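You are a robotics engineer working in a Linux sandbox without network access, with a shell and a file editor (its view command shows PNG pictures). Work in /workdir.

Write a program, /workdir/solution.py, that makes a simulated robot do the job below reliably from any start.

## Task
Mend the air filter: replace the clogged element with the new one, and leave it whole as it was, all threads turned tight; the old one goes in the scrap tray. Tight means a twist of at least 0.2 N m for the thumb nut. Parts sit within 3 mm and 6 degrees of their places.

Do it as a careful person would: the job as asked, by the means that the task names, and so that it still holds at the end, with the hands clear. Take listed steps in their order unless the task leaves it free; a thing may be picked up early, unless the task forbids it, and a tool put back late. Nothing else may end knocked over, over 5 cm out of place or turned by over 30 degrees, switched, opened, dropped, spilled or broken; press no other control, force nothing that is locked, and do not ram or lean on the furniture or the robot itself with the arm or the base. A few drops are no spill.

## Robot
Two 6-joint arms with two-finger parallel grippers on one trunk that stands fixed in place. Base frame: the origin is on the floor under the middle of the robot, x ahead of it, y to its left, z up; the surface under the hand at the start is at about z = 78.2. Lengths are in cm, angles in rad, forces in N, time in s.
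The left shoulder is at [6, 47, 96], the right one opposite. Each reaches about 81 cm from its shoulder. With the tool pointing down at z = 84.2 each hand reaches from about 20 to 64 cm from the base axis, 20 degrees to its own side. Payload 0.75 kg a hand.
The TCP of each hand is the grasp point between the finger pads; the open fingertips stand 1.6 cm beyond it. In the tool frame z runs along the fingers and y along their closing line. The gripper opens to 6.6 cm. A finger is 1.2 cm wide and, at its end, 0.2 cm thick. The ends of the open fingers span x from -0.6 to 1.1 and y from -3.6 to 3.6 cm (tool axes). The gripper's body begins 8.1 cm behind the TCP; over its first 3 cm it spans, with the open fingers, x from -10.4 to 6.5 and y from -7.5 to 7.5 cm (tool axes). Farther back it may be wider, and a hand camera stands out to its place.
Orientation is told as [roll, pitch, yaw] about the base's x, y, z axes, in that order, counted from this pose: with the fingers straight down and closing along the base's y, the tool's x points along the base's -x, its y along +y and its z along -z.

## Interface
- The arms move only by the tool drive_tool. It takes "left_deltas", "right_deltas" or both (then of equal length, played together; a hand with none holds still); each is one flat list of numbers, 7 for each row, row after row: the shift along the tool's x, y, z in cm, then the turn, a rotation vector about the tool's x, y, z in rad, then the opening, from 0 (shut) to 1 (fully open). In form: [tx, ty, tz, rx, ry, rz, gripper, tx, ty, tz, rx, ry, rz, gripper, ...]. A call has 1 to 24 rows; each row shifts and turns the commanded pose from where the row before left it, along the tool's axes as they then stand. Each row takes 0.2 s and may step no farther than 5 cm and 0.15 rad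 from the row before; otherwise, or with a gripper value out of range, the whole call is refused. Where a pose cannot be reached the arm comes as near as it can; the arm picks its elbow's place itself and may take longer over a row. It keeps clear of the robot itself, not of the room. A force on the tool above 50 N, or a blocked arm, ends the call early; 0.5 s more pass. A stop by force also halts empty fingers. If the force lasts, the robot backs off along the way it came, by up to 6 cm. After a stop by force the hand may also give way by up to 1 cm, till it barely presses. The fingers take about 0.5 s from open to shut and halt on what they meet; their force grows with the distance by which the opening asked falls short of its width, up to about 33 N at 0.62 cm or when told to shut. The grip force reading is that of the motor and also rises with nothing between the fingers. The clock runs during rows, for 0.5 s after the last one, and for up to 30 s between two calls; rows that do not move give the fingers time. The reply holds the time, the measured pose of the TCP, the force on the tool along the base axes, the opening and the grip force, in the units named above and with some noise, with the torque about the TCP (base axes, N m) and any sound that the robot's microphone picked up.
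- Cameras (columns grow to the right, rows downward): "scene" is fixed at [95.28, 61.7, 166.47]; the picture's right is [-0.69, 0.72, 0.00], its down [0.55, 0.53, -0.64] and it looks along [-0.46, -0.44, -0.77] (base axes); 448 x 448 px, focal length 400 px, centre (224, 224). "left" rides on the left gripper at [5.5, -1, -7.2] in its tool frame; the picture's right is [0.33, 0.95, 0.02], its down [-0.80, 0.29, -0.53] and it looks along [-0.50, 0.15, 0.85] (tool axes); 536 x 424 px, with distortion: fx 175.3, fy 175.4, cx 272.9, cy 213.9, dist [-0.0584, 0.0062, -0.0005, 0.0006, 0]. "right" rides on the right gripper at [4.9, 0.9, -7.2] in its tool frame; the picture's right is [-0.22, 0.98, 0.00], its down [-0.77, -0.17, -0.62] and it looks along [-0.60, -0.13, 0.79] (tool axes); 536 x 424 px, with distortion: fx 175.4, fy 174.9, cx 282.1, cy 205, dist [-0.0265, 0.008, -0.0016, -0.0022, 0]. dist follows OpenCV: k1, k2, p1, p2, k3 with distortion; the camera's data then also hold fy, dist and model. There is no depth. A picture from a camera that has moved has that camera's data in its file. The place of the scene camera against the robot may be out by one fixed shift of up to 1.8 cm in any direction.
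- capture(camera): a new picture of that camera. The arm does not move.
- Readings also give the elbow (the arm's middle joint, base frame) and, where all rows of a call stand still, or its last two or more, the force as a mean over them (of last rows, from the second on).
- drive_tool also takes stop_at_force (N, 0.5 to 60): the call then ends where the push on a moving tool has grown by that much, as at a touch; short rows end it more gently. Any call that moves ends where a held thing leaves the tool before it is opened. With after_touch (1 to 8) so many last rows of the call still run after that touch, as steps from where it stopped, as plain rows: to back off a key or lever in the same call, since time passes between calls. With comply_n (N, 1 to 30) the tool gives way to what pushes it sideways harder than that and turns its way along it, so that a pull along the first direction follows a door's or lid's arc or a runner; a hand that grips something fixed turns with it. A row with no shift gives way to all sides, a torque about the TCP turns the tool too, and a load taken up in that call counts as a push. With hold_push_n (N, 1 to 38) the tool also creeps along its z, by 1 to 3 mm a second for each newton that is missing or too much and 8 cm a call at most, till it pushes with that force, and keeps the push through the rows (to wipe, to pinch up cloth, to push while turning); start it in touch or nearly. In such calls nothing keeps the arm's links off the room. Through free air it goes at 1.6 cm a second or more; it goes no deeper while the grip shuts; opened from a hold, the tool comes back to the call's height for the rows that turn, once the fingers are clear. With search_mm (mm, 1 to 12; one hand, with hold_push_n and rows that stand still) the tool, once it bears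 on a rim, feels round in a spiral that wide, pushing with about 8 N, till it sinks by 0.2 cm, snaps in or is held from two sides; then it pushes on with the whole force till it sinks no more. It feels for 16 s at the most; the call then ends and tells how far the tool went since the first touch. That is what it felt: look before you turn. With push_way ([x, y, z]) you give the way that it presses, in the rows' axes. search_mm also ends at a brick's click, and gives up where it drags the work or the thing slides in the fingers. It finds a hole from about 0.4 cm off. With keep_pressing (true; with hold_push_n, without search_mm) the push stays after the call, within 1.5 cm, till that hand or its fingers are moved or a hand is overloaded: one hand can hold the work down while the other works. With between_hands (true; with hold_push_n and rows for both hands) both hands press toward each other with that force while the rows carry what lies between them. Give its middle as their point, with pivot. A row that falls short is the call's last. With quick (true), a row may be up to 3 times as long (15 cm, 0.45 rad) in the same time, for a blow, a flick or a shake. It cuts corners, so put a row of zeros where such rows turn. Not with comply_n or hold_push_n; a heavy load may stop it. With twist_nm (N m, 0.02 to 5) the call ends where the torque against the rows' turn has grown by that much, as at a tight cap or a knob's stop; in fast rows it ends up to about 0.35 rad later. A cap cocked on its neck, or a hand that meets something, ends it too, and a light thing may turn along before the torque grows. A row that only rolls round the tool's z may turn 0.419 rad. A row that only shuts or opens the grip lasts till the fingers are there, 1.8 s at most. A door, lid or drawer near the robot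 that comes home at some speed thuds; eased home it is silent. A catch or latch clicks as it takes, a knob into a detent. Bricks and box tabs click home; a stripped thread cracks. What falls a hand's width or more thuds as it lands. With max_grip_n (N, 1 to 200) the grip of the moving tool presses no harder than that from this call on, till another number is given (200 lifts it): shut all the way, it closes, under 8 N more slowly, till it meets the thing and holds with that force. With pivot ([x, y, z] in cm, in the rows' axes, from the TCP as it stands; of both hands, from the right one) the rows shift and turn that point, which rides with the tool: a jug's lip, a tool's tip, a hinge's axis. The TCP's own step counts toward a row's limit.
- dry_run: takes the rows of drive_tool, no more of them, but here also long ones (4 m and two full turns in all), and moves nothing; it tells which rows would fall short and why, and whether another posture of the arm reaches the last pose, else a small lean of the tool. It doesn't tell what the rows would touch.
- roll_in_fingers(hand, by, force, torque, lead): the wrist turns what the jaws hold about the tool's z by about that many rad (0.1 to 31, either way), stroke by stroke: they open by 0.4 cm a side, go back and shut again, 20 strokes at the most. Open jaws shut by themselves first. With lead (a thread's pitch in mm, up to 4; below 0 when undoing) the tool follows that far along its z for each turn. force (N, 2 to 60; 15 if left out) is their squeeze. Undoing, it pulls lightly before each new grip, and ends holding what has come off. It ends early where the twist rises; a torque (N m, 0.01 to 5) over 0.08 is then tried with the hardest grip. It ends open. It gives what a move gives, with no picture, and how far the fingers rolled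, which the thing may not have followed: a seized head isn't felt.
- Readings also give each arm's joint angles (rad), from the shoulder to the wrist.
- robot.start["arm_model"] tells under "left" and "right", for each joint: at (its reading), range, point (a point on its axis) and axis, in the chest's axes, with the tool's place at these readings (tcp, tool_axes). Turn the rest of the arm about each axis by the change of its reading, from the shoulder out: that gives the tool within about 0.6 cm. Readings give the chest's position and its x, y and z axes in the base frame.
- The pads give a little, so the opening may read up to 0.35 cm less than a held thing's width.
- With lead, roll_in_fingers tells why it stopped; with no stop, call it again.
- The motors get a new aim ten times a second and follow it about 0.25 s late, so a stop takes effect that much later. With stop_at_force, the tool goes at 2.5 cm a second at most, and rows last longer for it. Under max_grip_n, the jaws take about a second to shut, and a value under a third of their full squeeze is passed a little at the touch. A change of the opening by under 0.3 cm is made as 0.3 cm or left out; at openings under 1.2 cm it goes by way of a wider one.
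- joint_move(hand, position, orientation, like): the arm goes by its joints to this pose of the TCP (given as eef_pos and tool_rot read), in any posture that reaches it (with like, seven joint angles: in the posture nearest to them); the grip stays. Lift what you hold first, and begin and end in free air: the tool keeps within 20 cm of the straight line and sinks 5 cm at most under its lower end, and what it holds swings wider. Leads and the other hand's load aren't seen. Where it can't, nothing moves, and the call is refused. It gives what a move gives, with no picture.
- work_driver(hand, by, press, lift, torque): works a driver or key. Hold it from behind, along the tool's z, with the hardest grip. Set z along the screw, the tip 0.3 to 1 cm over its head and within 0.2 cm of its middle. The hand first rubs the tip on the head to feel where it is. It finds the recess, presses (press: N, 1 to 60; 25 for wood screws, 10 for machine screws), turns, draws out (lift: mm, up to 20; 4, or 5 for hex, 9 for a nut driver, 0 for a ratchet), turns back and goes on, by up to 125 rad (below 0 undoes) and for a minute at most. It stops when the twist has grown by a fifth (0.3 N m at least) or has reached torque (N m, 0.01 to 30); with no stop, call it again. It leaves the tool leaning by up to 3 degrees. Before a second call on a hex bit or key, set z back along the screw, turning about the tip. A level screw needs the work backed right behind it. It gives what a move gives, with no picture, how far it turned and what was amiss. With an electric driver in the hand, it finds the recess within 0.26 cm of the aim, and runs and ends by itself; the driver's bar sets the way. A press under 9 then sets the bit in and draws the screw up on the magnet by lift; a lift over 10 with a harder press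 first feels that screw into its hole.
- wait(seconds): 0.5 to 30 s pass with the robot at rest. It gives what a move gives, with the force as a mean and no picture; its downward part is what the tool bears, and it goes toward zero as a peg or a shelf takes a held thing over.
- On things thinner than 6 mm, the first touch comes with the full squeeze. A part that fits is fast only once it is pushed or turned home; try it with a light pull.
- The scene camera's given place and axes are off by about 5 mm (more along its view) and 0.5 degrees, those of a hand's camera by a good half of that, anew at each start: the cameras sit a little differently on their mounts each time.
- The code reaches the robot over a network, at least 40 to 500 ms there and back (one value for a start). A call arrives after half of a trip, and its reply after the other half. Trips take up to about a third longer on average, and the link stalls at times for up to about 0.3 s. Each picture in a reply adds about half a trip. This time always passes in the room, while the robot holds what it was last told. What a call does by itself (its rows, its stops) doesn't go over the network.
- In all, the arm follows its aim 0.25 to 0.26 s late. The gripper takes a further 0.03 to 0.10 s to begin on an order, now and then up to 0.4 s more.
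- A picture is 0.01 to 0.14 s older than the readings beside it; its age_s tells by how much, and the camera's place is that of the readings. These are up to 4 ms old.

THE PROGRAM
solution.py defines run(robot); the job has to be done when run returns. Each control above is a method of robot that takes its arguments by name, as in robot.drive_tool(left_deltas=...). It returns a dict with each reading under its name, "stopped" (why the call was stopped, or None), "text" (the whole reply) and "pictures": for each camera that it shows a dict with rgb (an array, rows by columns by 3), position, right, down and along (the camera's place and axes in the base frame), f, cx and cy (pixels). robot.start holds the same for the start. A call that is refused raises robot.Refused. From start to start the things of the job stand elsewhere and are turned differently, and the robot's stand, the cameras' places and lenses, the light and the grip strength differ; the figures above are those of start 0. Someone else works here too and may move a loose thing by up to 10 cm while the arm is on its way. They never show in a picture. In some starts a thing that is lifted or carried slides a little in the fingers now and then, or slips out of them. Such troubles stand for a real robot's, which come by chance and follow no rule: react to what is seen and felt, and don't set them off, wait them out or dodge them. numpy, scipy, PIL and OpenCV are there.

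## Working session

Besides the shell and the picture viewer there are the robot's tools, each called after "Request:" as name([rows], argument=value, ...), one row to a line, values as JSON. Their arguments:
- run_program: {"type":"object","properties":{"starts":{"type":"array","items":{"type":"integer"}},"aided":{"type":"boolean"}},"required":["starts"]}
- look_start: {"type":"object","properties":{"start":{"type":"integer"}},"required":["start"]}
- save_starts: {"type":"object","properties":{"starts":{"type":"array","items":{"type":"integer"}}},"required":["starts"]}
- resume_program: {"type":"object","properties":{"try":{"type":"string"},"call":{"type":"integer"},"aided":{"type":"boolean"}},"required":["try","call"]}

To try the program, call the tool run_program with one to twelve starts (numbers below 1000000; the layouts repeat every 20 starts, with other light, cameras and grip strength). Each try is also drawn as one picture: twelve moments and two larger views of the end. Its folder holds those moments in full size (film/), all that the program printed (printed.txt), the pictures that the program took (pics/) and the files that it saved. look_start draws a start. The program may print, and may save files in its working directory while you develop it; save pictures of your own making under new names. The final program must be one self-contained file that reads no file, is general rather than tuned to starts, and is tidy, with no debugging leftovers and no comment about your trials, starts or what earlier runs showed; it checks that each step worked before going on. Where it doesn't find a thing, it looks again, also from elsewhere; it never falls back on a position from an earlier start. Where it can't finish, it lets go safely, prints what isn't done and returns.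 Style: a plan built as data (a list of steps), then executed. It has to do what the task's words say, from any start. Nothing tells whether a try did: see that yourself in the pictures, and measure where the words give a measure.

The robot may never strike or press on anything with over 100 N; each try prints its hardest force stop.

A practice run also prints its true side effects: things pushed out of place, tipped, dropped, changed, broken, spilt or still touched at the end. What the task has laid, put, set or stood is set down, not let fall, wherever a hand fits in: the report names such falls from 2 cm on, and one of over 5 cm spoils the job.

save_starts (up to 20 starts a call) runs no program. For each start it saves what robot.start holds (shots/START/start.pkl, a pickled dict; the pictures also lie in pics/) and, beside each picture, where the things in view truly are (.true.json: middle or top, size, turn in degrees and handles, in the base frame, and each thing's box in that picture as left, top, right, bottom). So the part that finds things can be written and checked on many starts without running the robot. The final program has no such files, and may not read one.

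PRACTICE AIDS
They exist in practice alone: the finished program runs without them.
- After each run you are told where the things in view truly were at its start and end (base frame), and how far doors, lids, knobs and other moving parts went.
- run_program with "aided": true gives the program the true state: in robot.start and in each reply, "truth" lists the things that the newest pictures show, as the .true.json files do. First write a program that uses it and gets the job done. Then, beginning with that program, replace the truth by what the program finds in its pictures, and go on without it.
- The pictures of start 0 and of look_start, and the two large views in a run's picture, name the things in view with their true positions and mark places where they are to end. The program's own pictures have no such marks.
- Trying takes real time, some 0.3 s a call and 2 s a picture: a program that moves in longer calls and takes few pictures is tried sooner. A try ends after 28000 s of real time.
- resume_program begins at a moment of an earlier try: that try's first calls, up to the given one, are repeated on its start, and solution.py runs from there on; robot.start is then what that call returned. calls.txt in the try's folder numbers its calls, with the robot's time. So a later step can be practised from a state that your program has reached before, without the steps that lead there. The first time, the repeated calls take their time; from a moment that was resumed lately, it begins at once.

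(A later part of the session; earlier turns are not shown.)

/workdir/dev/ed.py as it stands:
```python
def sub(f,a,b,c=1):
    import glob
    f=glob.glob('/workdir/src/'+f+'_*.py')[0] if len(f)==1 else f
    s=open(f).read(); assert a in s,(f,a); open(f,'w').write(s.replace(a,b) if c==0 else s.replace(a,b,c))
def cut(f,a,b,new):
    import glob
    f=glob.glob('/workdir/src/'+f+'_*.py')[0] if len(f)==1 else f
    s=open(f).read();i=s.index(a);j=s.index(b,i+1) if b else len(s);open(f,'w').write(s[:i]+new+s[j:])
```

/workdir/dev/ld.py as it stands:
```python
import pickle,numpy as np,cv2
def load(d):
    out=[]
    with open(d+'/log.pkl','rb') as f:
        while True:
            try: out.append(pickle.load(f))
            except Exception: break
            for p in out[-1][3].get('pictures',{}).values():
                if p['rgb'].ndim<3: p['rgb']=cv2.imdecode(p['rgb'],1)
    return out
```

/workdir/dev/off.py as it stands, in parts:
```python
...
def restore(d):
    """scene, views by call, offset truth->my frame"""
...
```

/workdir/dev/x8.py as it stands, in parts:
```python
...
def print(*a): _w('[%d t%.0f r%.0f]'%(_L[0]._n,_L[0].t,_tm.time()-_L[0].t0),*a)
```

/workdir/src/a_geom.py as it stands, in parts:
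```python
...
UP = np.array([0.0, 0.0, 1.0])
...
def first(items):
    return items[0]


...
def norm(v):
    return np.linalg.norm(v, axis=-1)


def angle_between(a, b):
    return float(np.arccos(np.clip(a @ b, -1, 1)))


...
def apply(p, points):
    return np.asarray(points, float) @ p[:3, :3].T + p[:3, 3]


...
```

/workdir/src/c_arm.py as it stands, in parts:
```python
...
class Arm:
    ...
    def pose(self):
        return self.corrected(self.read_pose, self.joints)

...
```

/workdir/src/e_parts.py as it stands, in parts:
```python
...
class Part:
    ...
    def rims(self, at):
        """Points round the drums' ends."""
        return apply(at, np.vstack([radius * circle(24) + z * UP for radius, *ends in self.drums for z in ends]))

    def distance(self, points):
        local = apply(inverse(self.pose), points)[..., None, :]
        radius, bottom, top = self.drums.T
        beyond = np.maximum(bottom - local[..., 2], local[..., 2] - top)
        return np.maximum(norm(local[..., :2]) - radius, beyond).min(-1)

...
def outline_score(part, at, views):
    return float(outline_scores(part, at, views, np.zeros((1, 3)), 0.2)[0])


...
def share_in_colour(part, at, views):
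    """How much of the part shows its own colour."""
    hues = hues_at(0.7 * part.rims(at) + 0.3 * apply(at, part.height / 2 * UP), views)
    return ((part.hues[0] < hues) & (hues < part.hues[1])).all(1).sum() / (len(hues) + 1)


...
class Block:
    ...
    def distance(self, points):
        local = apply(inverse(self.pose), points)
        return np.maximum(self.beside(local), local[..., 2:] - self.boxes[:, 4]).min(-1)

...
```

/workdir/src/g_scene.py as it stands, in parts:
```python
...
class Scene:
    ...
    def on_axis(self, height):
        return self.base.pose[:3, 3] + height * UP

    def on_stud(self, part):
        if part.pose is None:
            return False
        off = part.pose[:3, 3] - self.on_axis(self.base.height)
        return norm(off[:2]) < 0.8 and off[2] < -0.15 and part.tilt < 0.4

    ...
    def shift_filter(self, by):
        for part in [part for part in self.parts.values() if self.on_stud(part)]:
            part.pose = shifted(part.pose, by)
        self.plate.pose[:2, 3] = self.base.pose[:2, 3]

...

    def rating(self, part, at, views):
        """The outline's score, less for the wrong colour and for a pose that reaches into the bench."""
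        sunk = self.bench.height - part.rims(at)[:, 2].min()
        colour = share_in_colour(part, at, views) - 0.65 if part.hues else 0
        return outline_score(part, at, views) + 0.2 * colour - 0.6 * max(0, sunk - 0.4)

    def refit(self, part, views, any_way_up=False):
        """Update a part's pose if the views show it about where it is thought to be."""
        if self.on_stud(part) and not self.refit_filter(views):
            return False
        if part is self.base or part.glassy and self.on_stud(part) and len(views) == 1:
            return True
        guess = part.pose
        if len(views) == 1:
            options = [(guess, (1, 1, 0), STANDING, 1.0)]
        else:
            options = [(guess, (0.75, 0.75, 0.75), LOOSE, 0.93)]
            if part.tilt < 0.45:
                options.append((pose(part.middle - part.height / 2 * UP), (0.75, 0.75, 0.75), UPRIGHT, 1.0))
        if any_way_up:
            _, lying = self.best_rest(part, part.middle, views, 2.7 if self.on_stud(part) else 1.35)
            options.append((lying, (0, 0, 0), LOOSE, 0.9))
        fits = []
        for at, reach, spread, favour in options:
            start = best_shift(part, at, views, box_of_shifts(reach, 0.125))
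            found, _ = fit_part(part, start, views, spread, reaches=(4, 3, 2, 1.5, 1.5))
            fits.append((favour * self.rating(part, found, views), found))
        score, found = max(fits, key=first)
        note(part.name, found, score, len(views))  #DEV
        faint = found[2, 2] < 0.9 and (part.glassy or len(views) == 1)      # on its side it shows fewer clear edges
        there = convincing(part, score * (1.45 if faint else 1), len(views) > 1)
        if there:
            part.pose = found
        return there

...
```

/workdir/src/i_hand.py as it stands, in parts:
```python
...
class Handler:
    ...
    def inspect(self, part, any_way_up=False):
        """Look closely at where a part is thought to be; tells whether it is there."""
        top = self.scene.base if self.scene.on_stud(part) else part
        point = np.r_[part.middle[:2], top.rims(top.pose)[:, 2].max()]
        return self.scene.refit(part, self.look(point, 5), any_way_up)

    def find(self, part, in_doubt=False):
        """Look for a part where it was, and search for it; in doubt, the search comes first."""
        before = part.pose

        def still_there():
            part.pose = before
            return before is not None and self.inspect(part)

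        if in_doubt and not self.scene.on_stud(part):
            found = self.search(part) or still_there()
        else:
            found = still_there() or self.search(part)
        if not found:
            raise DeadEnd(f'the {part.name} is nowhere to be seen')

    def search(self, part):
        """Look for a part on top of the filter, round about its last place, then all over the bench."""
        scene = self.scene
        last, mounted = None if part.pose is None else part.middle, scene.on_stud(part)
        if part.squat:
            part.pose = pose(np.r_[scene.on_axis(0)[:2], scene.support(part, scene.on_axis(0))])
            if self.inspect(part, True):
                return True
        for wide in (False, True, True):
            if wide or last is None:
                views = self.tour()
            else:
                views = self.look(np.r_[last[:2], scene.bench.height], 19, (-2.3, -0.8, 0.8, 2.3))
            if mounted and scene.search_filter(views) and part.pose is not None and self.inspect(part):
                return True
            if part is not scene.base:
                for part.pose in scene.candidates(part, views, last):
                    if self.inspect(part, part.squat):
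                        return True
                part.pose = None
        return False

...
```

```bash
cd /workdir/dev && cat > e_next.py <<'EOF'
from ed import *
cut('g',"    def rating(","    def refit(",'''    def rating(self, part, at, views):
        """The outline's score, less for the wrong colour and for a pose that reaches into something solid."""
        body = np.vstack([part.rims(at), apply(at, part.height / 2 * UP)])
        sunk = self.bench.height - body[:, 2].min()
        if part.squat:
            sunk = max(sunk, *(-1.3 * other.distance(body).min() for other in part.screens if other.pose is not None))
        colour = share_in_colour(part, at, views) - 0.65 if part.hues else 0
        return outline_score(part, at, views) + 0.2 * colour - 0.6 * max(0, sunk - 0.4)

''')
sub('i',"found = self.search(part) or still_there()","found = self.search(part, elsewhere=True) or still_there()")
sub('i',"    def search(self, part):","    def search(self, part, elsewhere=False):")
sub('i',"""                    if self.inspect(part, part.squat):
""","""                    if not (elsewhere and norm(part.middle - last) < 2) and self.inspect(part, part.squat):
""")
sub('i',"if in_doubt and not self.scene.on_stud(part):","if in_doubt and before is not None and not self.scene.on_stud(part):")
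sub('i',"and search for it; in doubt, the search comes first.","and search for it; in doubt, the search elsewhere comes first.")
EOF
python e_next.py; cat > fp3.py <<'EOF'
exec(open('/workdir/dev/off.py').read())
S=[];note=lambda n,at,s=0,tag='':S.append((s,at))
for d,ns in [('035_start103',(355,370)),('035_start106',(402,423)),('035_start100',(374,395))]:
    sc,V,off=restore('/workdir/runs/'+d);calls=sorted(V);p=sc.parts['retainer']
    sc.shift_filter((sc.final['base']-sc.base.pose)[:3,3])
    for k in ('bowl','thumb nut'): sc.parts[k].pose=None
    for n in ns:
        i=max(k for k,c in enumerate(calls) if c<=n);p.pose=pose(sc.on_axis(p.seat));sc.refit(p,[V[calls[i-1]],V[calls[i]]],True)
        print(d,n,'%.2f tilt %.2f share %.2f'%(S[-1][0],angle_between(S[-1][1][:3,2],UP),share_in_colour(p,S[-1][1],[V[calls[i]]])),S[-1][1][:3,3]-sc.on_axis(p.seat))
EOF
python fp3.py; grep -E " bowl (2|held)|thud" ../runs/035_start100/notes.txt | tail -n 9 | sed -E 's/ +/ /g' | cut -c1-110
```

```text
035_start103 355 0.22 tilt 0.00 share 0.00 [0.1  0.02 0.11]
035_start103 370 0.14 tilt 0.07 share 0.00 [0.55 2.   0.1 ]
035_start106 402 0.17 tilt 3.01 share 0.00 [-2.17 -0.4   1.96]
035_start106 423 0.10 tilt 3.02 share 0.00 [-0.61  2.73  1.74]
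035_start100 374 0.17 tilt 2.96 share 0.00 [-1.34  1.28  2.07]
035_start100 395 0.18 tilt 0.18 share 0.00 [ 0.03  0.16 -0.17]
 312 bowl held [ 47.12 -11. 92.08] tilt 0 0.41 | true [46.8, -10.9] z0 82.1 tilt 0 yaw -78.0
 321 bowl held [ 35.87 -18.24 85.56] tilt 1 0.48 | true [46.8, -10.9] z0 82.1 tilt 0 yaw -78.0
 336 bowl 2 [ 36.17 -17.89 78.17] tilt 0 0.55 | true [46.8, -10.9] z0 82.1 tilt 0 yaw -78.0
 530 bowl held [ 36.38 -17.89 86.3 ] tilt 0 0.60 | true [46.8, -10.9] z0 82.1 tilt 0 yaw -78.0
 541 bowl 2 [ 46.36 -10.56 82.68] tilt 2 0.19 | true [46.8, -10.9] z0 82.1 tilt 0 yaw -78.0
 559 bowl 2 [ 47. -10.56 81.99] tilt 3 0.16 | true [46.8, -10.9] z0 82.1 tilt 0 yaw -78.0
 566 bowl 2 [28.01 -4.53 85.17] tilt 132 0.03 | true [46.8, -10.9] z0 82.1 tilt 0 yaw -78.0
 572 bowl 2 [28.46 -5.77 85.81] tilt 135 0.04 | true [46.8, -10.9] z0 82.1 tilt 0 yaw -78.0
 699 bowl 2 [24.14 -5.24 79.64] tilt 52 -0.12 | true [46.8, -10.9] z0 82.1 tilt 0 yaw -78.0
```

```bash
cd /workdir && ls && ls runs | tail -8 && wc -l src/*.py && python dev/final.py && wc -l solution.py
```

```text
__pycache__
dev
pics
runs
shots
solution.py
src
src_old
start0
034_start102
034_start103
034_start105
034_start106
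035_start100
035_start103
035_start106
035_start107
  120 src/a_geom.py
   91 src/b_view.py
  253 src/c_arm.py
  205 src/d_bench.py
  249 src/e_parts.py
   30 src/f_things.py
  244 src/g_scene.py
  180 src/h_plan.py
  264 src/i_hand.py
  361 src/j_job.py
 1997 total
once ['run']
attrs never read set()
undefined {'trouble'}
1978 lines; long: []
[]
1978 solution.py
```

View /workdir/runs/035_start100/film.png

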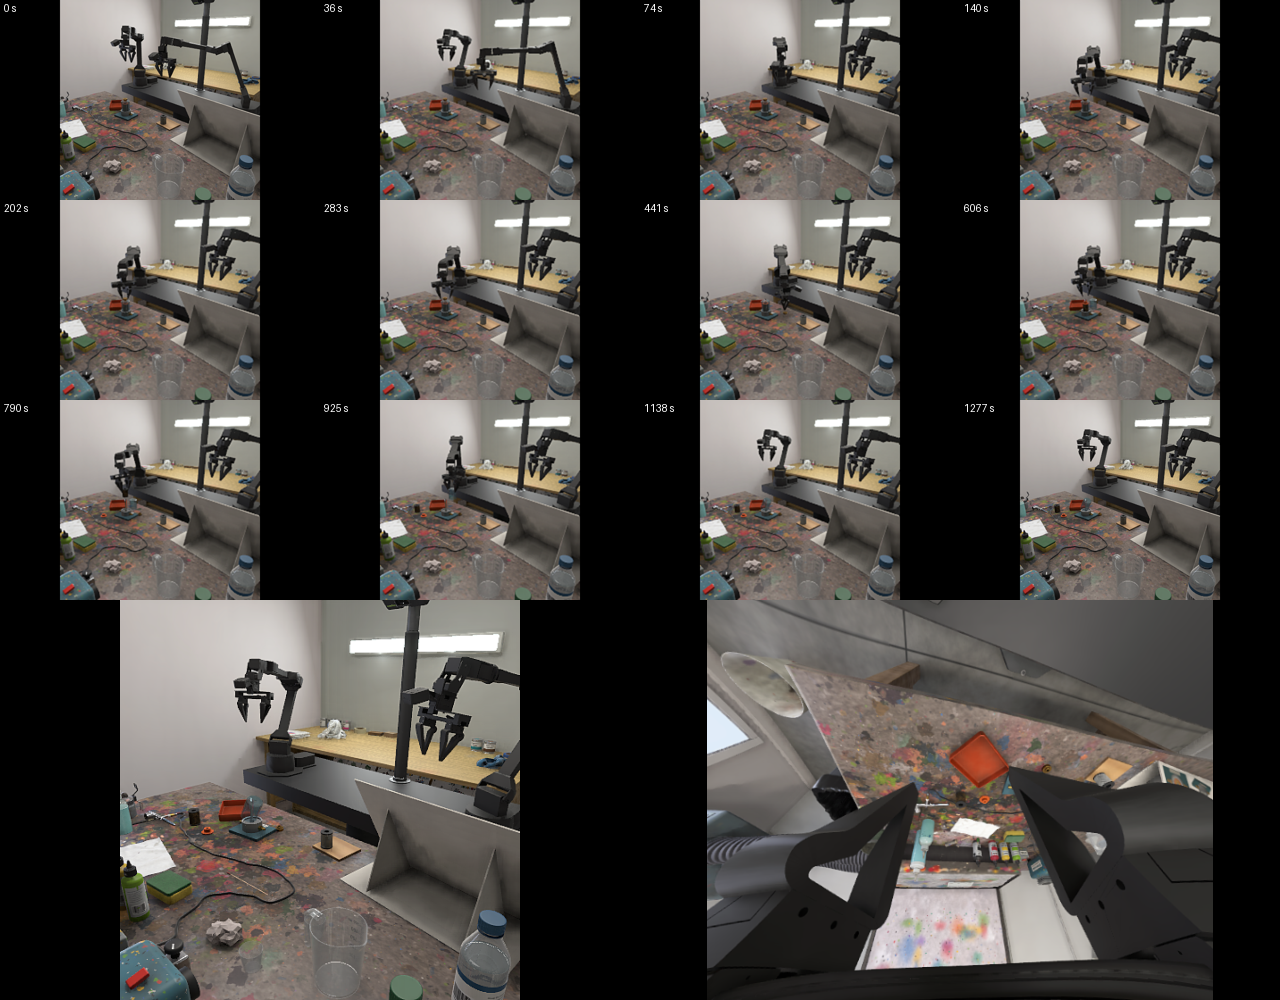

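```bash
cd /workdir && python -c "
from PIL import Image
im=Image.open('runs/035_start100/film.png').crop((170,760,330,880)).resize((960,720),Image.LANCZOS); im.save('pics/z035.png')"; sed -n 1,470p solution.py
```

```text
"""Replace the clogged element of an air filter with two soft, imprecise arms.

The hand cameras first map the bench top, which calibrates both arms.  The parts are
then located by fitting their outlines, and the steps of PLAN are carried out and checked
one by one.  Lengths are in cm, angles in rad; poses are 4 x 4 matrices in the base frame.
"""
import copy
import functools
import itertools

import cv2
import numpy as np
from scipy.optimize import least_squares
from scipy.spatial.transform import Rotation

UP = np.array([0.0, 0.0, 1.0])


class Failure(Exception):
    """Something did not work, but may when tried again."""


class DeadEnd(Exception):
    """The job can't go on."""


def first(items):
    return items[0]


# ---------------------------------------------------------------- geometry

def unit(v):
    return v / (np.linalg.norm(v, axis=-1, keepdims=True) + 1e-12)


def norm(v):
    return np.linalg.norm(v, axis=-1)


def angle_between(a, b):
    return float(np.arccos(np.clip(a @ b, -1, 1)))


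def rot_x(a):
    c, s = np.cos(a), np.sin(a)
    return np.array([[1, 0, 0], [0, c, -s], [0, s, c]])


def rot_y(a):
    c, s = np.cos(a), np.sin(a)
    return np.array([[c, 0, s], [0, 1, 0], [-s, 0, c]])


def rot_z(a):
    c, s = np.cos(a), np.sin(a)
    return np.array([[c, -s, 0], [s, c, 0], [0, 0, 1]])


def circle(count):
    a = np.linspace(0, 2 * np.pi, count, endpoint=False)
    return np.c_[np.cos(a), np.sin(a), np.zeros(count)]


def turn(vector):
    return cv2.Rodrigues(np.array(vector, float))[0]


def turn_vector(matrix):
    return Rotation.from_matrix(matrix).as_rotvec()


def turn_onto(a, b):
    """The shortest turn that takes the direction a to the direction b."""
    across = np.cross(a, b)
    if norm(across) < 1e-9:
        across = np.cross(a, [0.6, 0.8, 0.0])
    return turn(unit(across) * angle_between(a, b))


def pose(position=(0, 0, 0), axes=np.eye(3)):
    matrix = np.eye(4)
    matrix[:3, :3], matrix[:3, 3] = axes, position
    return matrix


def inverse(p):
    return pose(-p[:3, :3].T @ p[:3, 3], p[:3, :3].T)


def apply(p, points):
    return np.asarray(points, float) @ p[:3, :3].T + p[:3, 3]


def shifted(p, by):
    return pose(p[:3, 3] + by, p[:3, :3])


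def blend(a, b, share):
    swing = turn_vector(a[:3, :3].T @ b[:3, :3])
    return pose(a[:3, 3] + share * (b[:3, 3] - a[:3, 3]), a[:3, :3] @ turn(share * swing))


def gap(a, b):
    """Shift and turn (base axes) that lead from pose a to pose b."""
    return np.r_[b[:3, 3] - a[:3, 3], turn_vector(b[:3, :3] @ a[:3, :3].T)]


def nudged(p, by):
    return pose(p[:3, 3] + by[:3], turn(by[3:]) @ p[:3, :3])


FINGERS_DOWN = np.diag([-1.0, 1.0, -1.0])


def hand_axes(heading, lean=0.0, spin=0.0):
    """Fingers down, leaning toward the heading, and spun about their own direction."""
    return rot_z(heading) @ rot_y(-lean) @ FINGERS_DOWN @ rot_z(spin)


# ---------------------------------------------------------------- pictures

# Convex pieces of one finger in tool axes, with y counted outward from its pad.
FINGER = [np.array(piece) for piece in (
    [(-0.6, 0.15, 1.75), (0.7, 0.0, 1.75), (0.7, 0.25, 1.75), (2.3, 0.45, -3.95), (2.3, 2.1, -3.95),
     (-1.85, 0.4, -4.45), (-1.85, 2.0, -4.45)],
    [(2.4, 0.3, -4.2), (2.85, 0.2, -4.7), (2.85, 2.35, -4.7), (2.4, 2.35, -4.2), (3.1, 2.3, -5.6),
     (2.3, 0.4, -8.1), (2.3, 2.8, -8.1), (-1.2, 0.4, -8.1), (-1.2, 2.8, -8.1), (-1.85, 0.4, -4.45)])]


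class View:
    """A picture with its camera; a hand's view also knows its arm's state."""

    def __init__(self, picture):
        self.rgb = np.ascontiguousarray(picture['rgb'])
        self.image = cv2.GaussianBlur(self.rgb.astype(np.float32), (0, 0), 0.6)
        self.focal = np.array([picture['f'], picture.get('fy', picture['f'])])
        self.centre = np.array([picture['cx'], picture['cy']]) - 0.5
        self.lens = np.array(picture.get('dist', np.zeros(5)), float)[:4]
        axes = np.array([picture['right'], picture['down'], picture['along']]).T
        self.told = pose(picture['position'], Rotation.from_matrix(axes).as_matrix())
        self.pose = self.told.copy()
        self.clear = np.ones(self.rgb.shape[:2], np.uint8)
        self.arm = self.joints = self.tool = self.opening = None

    @property
    def eye(self):
        return self.pose[:3, 3]

    def contrast(self):
        """Per pixel, the doubled direction of the colour gradient, of length up to one."""
        dx, dy = (cv2.Sobel(self.image, cv2.CV_32F, *order) / 8 for order in ((1, 0), (0, 1)))
        xx, xy, yy = (dx * dx).sum(2), (dx * dy).sum(2), (dy * dy).sum(2)
        faint = (3 + 0.04 * self.image.mean(2)) ** 2
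        return np.dstack([xx - yy, 2 * xy]) * (self.clear / (xx + yy + faint))[..., None]

    def directions(self, points):
        return unit(apply(inverse(self.pose), points))

    def pixels_of(self, local):
        depth = np.maximum(local[..., 2], np.hypot(local[..., 0], local[..., 1]) / 5 + 1e-6)
        x, y = local[..., 0] / depth, local[..., 1] / depth
        k1, k2, p1, p2 = self.lens
        r = np.minimum(x * x + y * y, 4.5)
        swell = 1 + k1 * r + k2 * r * r
        bent = np.stack([x * swell + 2 * p1 * x * y + p2 * (r + 2 * x * x),
                         y * swell + p1 * (r + 2 * y * y) + 2 * p2 * x * y], -1)
        return np.where(local[..., 2:] > 0, bent * self.focal + self.centre, -1e3)

    def project(self, points):
        return self.pixels_of(apply(inverse(self.pose), points))

    def sees(self, pixels):
        return sample(self.clear, pixels, cv2.INTER_NEAREST) > 0

    def mask(self, corners):
        """Leave out what the convex body with these corners covers."""
        shares = np.linspace(0, 1, 6)[:, None, None, None]
        points = (corners[:, None] * shares + corners[None] * (1 - shares)).reshape(-1, 3)
        local = apply(inverse(self.pose), points)
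        outline = self.pixels_of(local[local[:, 2] > 0.05]).round().astype(np.int32)
        covered = np.zeros_like(self.clear)
        covered[[0, -1]] = covered[:, [0, -1]] = 1
        if len(outline):
            cv2.fillConvexPoly(covered, cv2.convexHull(outline), 1)
        self.clear = self.clear * (1 - cv2.dilate(covered, disc(3)))

    def without(self, bodies):
        """A copy of the view with these convex bodies left out."""
        rest = copy.copy(self)
        for corners in bodies:
            rest.mask(corners)
        rest.contrast = self.contrast * rest.clear[..., None]
        return rest


def disc(radius):
    size = 2 * int(round(radius)) + 1
    return cv2.getStructuringElement(cv2.MORPH_ELLIPSE, (size, size))


def sample(image, pixels, mode=cv2.INTER_LINEAR):
    """The image's values at an array of pixels of any shape; zero outside."""
    count = pixels.size // 2
    grid = np.zeros((count // 1024 + 1, 1024, 2), np.float32)
    grid.reshape(-1, 2)[:count] = pixels.reshape(-1, 2)
    values = cv2.remap(image, grid, None, mode).reshape((-1,) + image.shape[2:])
    return values[:count].reshape(pixels.shape[:-1] + image.shape[2:])


# ---------------------------------------------------------------- arms

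FULL_OPENING = 6.6
TIP = 1.6                                   # fingertips beyond the TCP
PINCH = np.array([0.0, 0.0, 1.0])           # where the pads bear, in tool axes
UPPER_ARM = np.array([6.0, 0.0, 30.0])      # shoulder to elbow with the shoulder at zero
FOREARM, HAND = 30.0, 19.97
FLANGE = np.array([[0, 0, 1.0], [0, 1, 0], [-1, 0, 0]])
STICTION = np.array([0.003, 0.012, 0.007, 0.001, 0.001, 0.005])   # lag of each joint
STIFFNESS = 27500.0                         # of shoulder, elbow and wrist, N cm per rad
MAX_SPIN = 2.98
LEAST_ELBOW = 0.36                          # a little short of the straight arm


class Arm:
    """One arm, with its calibration and the pose that it was last told to take."""

    def __init__(self, robot, name):
        self.robot, self.name = robot, name
        self.side = 1 if name == 'left' else -1
        self.signs = np.array([-self.side, 1, 1, -self.side, 1, -self.side])
        self.shoulder = np.add(robot.start['arm_model'][name]['point'][1],
                               np.round(robot.start['chest position'], 1))
        self.offsets, self.shift, self.flex = np.zeros(6), np.zeros(3), np.zeros(2)
        self.reading = robot.start
        self.told_mount = inverse(self.read_pose) @ View(robot.start['pictures'][name]).told
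        self.mount = self.told_mount.copy()
        self.ways = np.zeros(6)             # -1 to 1: how each joint last moved
        self.press = 0.0
        self.command = self.command_for(self.joints)
        self.grip = 1.0
        self.aim = self.pose

    # kinematics as the motors see them
    def chain(self, q):
        """Elbow, wrist and tool pose for these joint angles."""
        waist = rot_z(q[0])
        fore = waist @ rot_y(q[1] + q[2] - np.pi / 2)
        axes = fore @ rot_x(q[3]) @ rot_y(q[4]) @ rot_x(q[5]) @ FLANGE
        elbow = self.shoulder + waist @ rot_y(q[1]) @ UPPER_ARM
        wrist = elbow + FOREARM * fore[:, 0]
        return elbow, wrist, pose(wrist + HAND * axes[:, 2], axes)

    def forward(self, q):
        return self.chain(q)[2]

    def solve(self, tool):
        wrist = tool[:3, 3] - HAND * tool[:3, 2] - self.shoulder
        span, upper = norm(wrist), norm(UPPER_ARM)
        heading, rise = np.arctan2(wrist[1], wrist[0]), np.arcsin(wrist[2] / span)
        above = np.arccos(np.clip((upper ** 2 + span ** 2 - FOREARM ** 2) / (2 * upper * span), -1, 1))
        below = np.arccos(np.clip((FOREARM ** 2 + span ** 2 - upper ** 2) / (2 * FOREARM * span), -1, 1))
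        shoulder = np.arctan2(UPPER_ARM[2], UPPER_ARM[0]) - rise - above
        m = (rot_z(heading) @ rot_y(below - rise)).T @ tool[:3, :3] @ FLANGE.T
        return np.array([heading, shoulder, np.pi / 2 - shoulder - rise + below,
                         np.arctan2(m[1, 0], -m[2, 0]), np.arccos(np.clip(m[0, 0], -1, 1)),
                         np.arctan2(m[0, 1], m[0, 2])])

    @staticmethod
    def levers(q):
        """How hard gravity pulls on shoulder and elbow, about 1 at full stretch."""
        fore = np.sin(q[1] + q[2]) + 0.3 * np.sin(q[1] + q[2] + q[4])
        return np.array([0.5 * (np.sin(q[1] + 0.2) + fore), fore])

    def sag(self, q):
        return np.r_[0, self.levers(q) * [0.026, 0.009], 0, 0.001, 0]

    # calibrated kinematics
    def joint_errors(self, q):
        return self.offsets + np.r_[0, self.flex * self.levers(q), 0, 0, 0]

    def corrected(self, read, q):
        """Where the tool truly is when the motors read this pose and these angles."""
        true = shifted(self.forward(q + self.joint_errors(q)), self.shift)
        return true @ inverse(self.forward(q)) @ read

    def joints_for(self, tool):
        q = self.solve(shifted(tool, -self.shift))
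        return q - self.joint_errors(q)

    def strain(self, tool):
        """0 for an easy pose, growing toward the joints' limits, infinite beyond them."""
        q = self.joints_for(tool)
        if not (LEAST_ELBOW < q[2] < 2.6 and -0.8 < q[1] < 1.19 and abs(q[3]) < 1.9
                and 0.3 < q[4] < 2.15 and abs(q[5]) < MAX_SPIN):
            return np.inf
        return 2 * max(0, 0.85 - q[2]) + 2 * max(0, 0.6 - q[4])

    # readings
    @property
    def read_pose(self):
        axes = Rotation.from_euler('xyz', self.reading[self.name + '_tool_rot']).as_matrix()
        return pose(self.reading[self.name + '_eef_pos'], axes @ FINGERS_DOWN)

    @property
    def joints(self):
        return self.signs * np.delete(self.reading[self.name + '_joint angles'], 2)

    @property
    def pose(self):
        return self.corrected(self.read_pose, self.joints)

    @property
    def opening(self):
        return self.reading[self.name + '_gripper_width']

    @property
    def twist(self):
        """Torque that works against a positive roll of the tool."""
        return -float(np.dot(self.reading[self.name + '_moment'], self.read_pose[:3, 2]))

    def heading_to(self, point):
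        return float(np.arctan2(point[1] - self.shoulder[1], point[0] - self.shoulder[0]))

    def photo(self):
        view = View(self.robot.capture(camera=self.name)['pictures'][self.name])
        view.arm, view.joints, view.opening = self, self.joints, self.opening
        view.tool = self.read_pose
        self.place_view(view)
        return view

    def place_view(self, view):
        tool = self.corrected(view.told @ inverse(self.told_mount), view.joints)
        view.pose, view.clear = tool @ self.mount, np.ones_like(view.clear)
        for piece, side in itertools.product(FINGER, (1, -1)):
            view.mask(apply(tool, (piece + [0, view.opening / 2, 0]) * [1, side, 1]))

    # motion
    def command_for(self, q):
        """What to tell the soft arm so that it comes to these angles and presses as wanted."""
        elbow, wrist, tool = self.chain(q)
        levers = (tool[:3, 3] - [self.shoulder, elbow, wrist]) @ rot_z(q[0])[:, 0]
        give = np.insert(levers, [0, 2, 3], 0) * self.press / STIFFNESS
        return self.forward(q - self.sag(q) + self.ways * STICTION + give)

    def swing_to(self, tool):
        """Move through free air by the joints; this also fixes the commanded pose."""
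        q = self.joints_for(tool)
        self.ways, self.press = np.clip(4 * (q - self.joints) / STICTION, -1, 1), 0.0
        command = self.command_for(q)
        angles = Rotation.from_matrix(command[:3, :3] @ FINGERS_DOWN).as_euler('xyz')
        try:
            self.reading = self.robot.joint_move(
                hand=self.name, position=command[:3, 3].tolist(), orientation=angles.tolist(),
                like=np.insert(self.signs * q, 2, 0).tolist())
        except self.robot.Refused:
            between = np.linspace(self.joints_for(self.aim), q, 13)[1:]
            return self.follow([self.corrected(self.forward(each), each) for each in between])
        self.command, self.aim = command, tool
        return self.stop()

    def stop(self):
        """Why the last call ended early, or None; the arm then holds the pose it got to."""
        reason = self.reading['stopped']
        if reason:
            self.command, self.aim = self.read_pose, self.pose
        elif 'out of reach' in self.reading['text']:
            self.command, self.aim, reason = self.command_for(self.joints), self.pose, 'out of reach'
        return reason

    def follow(self, waypoints, speed=12.0, rate=0.6, press=0.0, rest=1, **options):
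        """Drive through true poses; returns why the robot stopped early, or None."""
        self.press = press
        if press:
            self.ways[1:3] = 1
        before, commands = self.joints_for(self.aim), []
        for goal in waypoints:
            way = gap(self.aim, goal)
            count = int(max(1, np.ceil(5 * max(norm(way[:3]) / speed, norm(way[3:]) / rate))))
            for k in range(count):
                q = self.joints_for(blend(self.aim, goal, (k + 1) / count))
                self.ways = np.clip(self.ways + 4 * (q - before) / STICTION, -1, 1)
                commands.append(self.command_for(q))
                before = q
            self.aim = goal
        rows = []
        for command in commands:
            start, way = self.command, gap(self.command, command)
            count = int(max(norm(way[:3]) / 4.8, norm(way[3:]) / 0.146)) + 1
            for k in range(count):
                step = inverse(self.command) @ blend(start, command, (k + 1) / count)
                rows.append(self.row(step[:3, 3], turn_vector(step[:3, :3])))
        return self.send(rows + [self.row()] * rest, **options)

    def row(self, shift=(0, 0, 0), swing=(0, 0, 0)):
        """One row for drive_tool, rounded as the robot takes it."""
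        shift, swing = np.round(shift, 2), np.round(swing, 3)
        self.command = self.command @ pose(shift, turn(swing))
        return np.r_[shift, swing, round(self.grip, 3)]

    def send(self, rows, **options):
        for batch in np.array_split(rows, (len(rows) + 23) // 24):
            self.reading = self.robot.drive_tool(**{self.name + '_deltas': batch.ravel().tolist()}, **options)
            if self.stop():
                break
        return self.stop()

    def move_by(self, shift, **options):
        return self.follow([shifted(self.aim, shift)], **options)

    def roll_to(self, spin, rate=2.0, **options):
        """Turn the last joint alone."""
        angle = spin - self.joints_for(self.aim)[5]
        count = int(5 * abs(angle) / rate) + 1
        self.aim = self.aim @ pose(axes=rot_z(angle))
        rows = [self.row(swing=(0, 0, angle / count)) for _ in range(count)]
        return self.send(rows + [self.row()], **options)

    def set_grip(self, opening, **options):
        self.grip = float(np.clip(opening / FULL_OPENING, 0, 1))
        return self.send([self.row()], **options)

    def reach(self, tool, **options):
        """Move on by as much as the hand is read to be short of this pose."""
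        return self.follow([nudged(self.aim, gap(self.pose, tool))], **options)

    def descend(self, height, **options):
        """Come to a height from above, in ever shorter steps, since the joints stick and slip."""
        gain, step = 1.0, 0.0
        for _ in range(12):
            above = self.pose[2, 3] - height
            if -0.25 < above < 0.17:
                return None
            if self.pose[2, 3] - self.aim[2, 3] > 1.8:
                break
            if above * step > 0:
                gain = max(0.4, 0.7 * gain)
            step = gain * (0.2 - above if above < 0 else -max(above - 0.6, 0.7 * above))
            stopped = self.move_by(step * UP, **options)
            if stopped:
                return stopped
        return 'it does not get to the height'

    def relax(self):
        """Stop pressing on anything, without moving."""
        self.aim, self.ways = self.pose, np.zeros(6)
        return self.follow([self.aim])

    def swayed(self, point, by):
        """The aim with a point of the tool moved sideways by the wrist, which sticks least."""
        lever = self.pose[:3, :3] @ (point + HAND * UP)
        swing = np.cross(UP, by) / lever[2]
        return nudged(self.aim, np.r_[np.cross(swing, HAND * self.aim[:3, 2]), swing])

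    def steer(self, point, target, within):
        """Bring a point of the tool over the target."""
        for _ in range(4):
            miss = (target - apply(self.pose, point)) * [1, 1, 0]
            if norm(miss) < within:
                return
            self.follow([shifted(self.aim, miss) if norm(miss) > 0.45 else self.swayed(point, miss)])


# ---------------------------------------------------------------- the bench top

CELL = 0.125
MAP_CORNER = np.array([18.0, -56.0])
MAP_SHAPE = (896, 496)
ROUGH_BENCH_HEIGHT = 78.2
```

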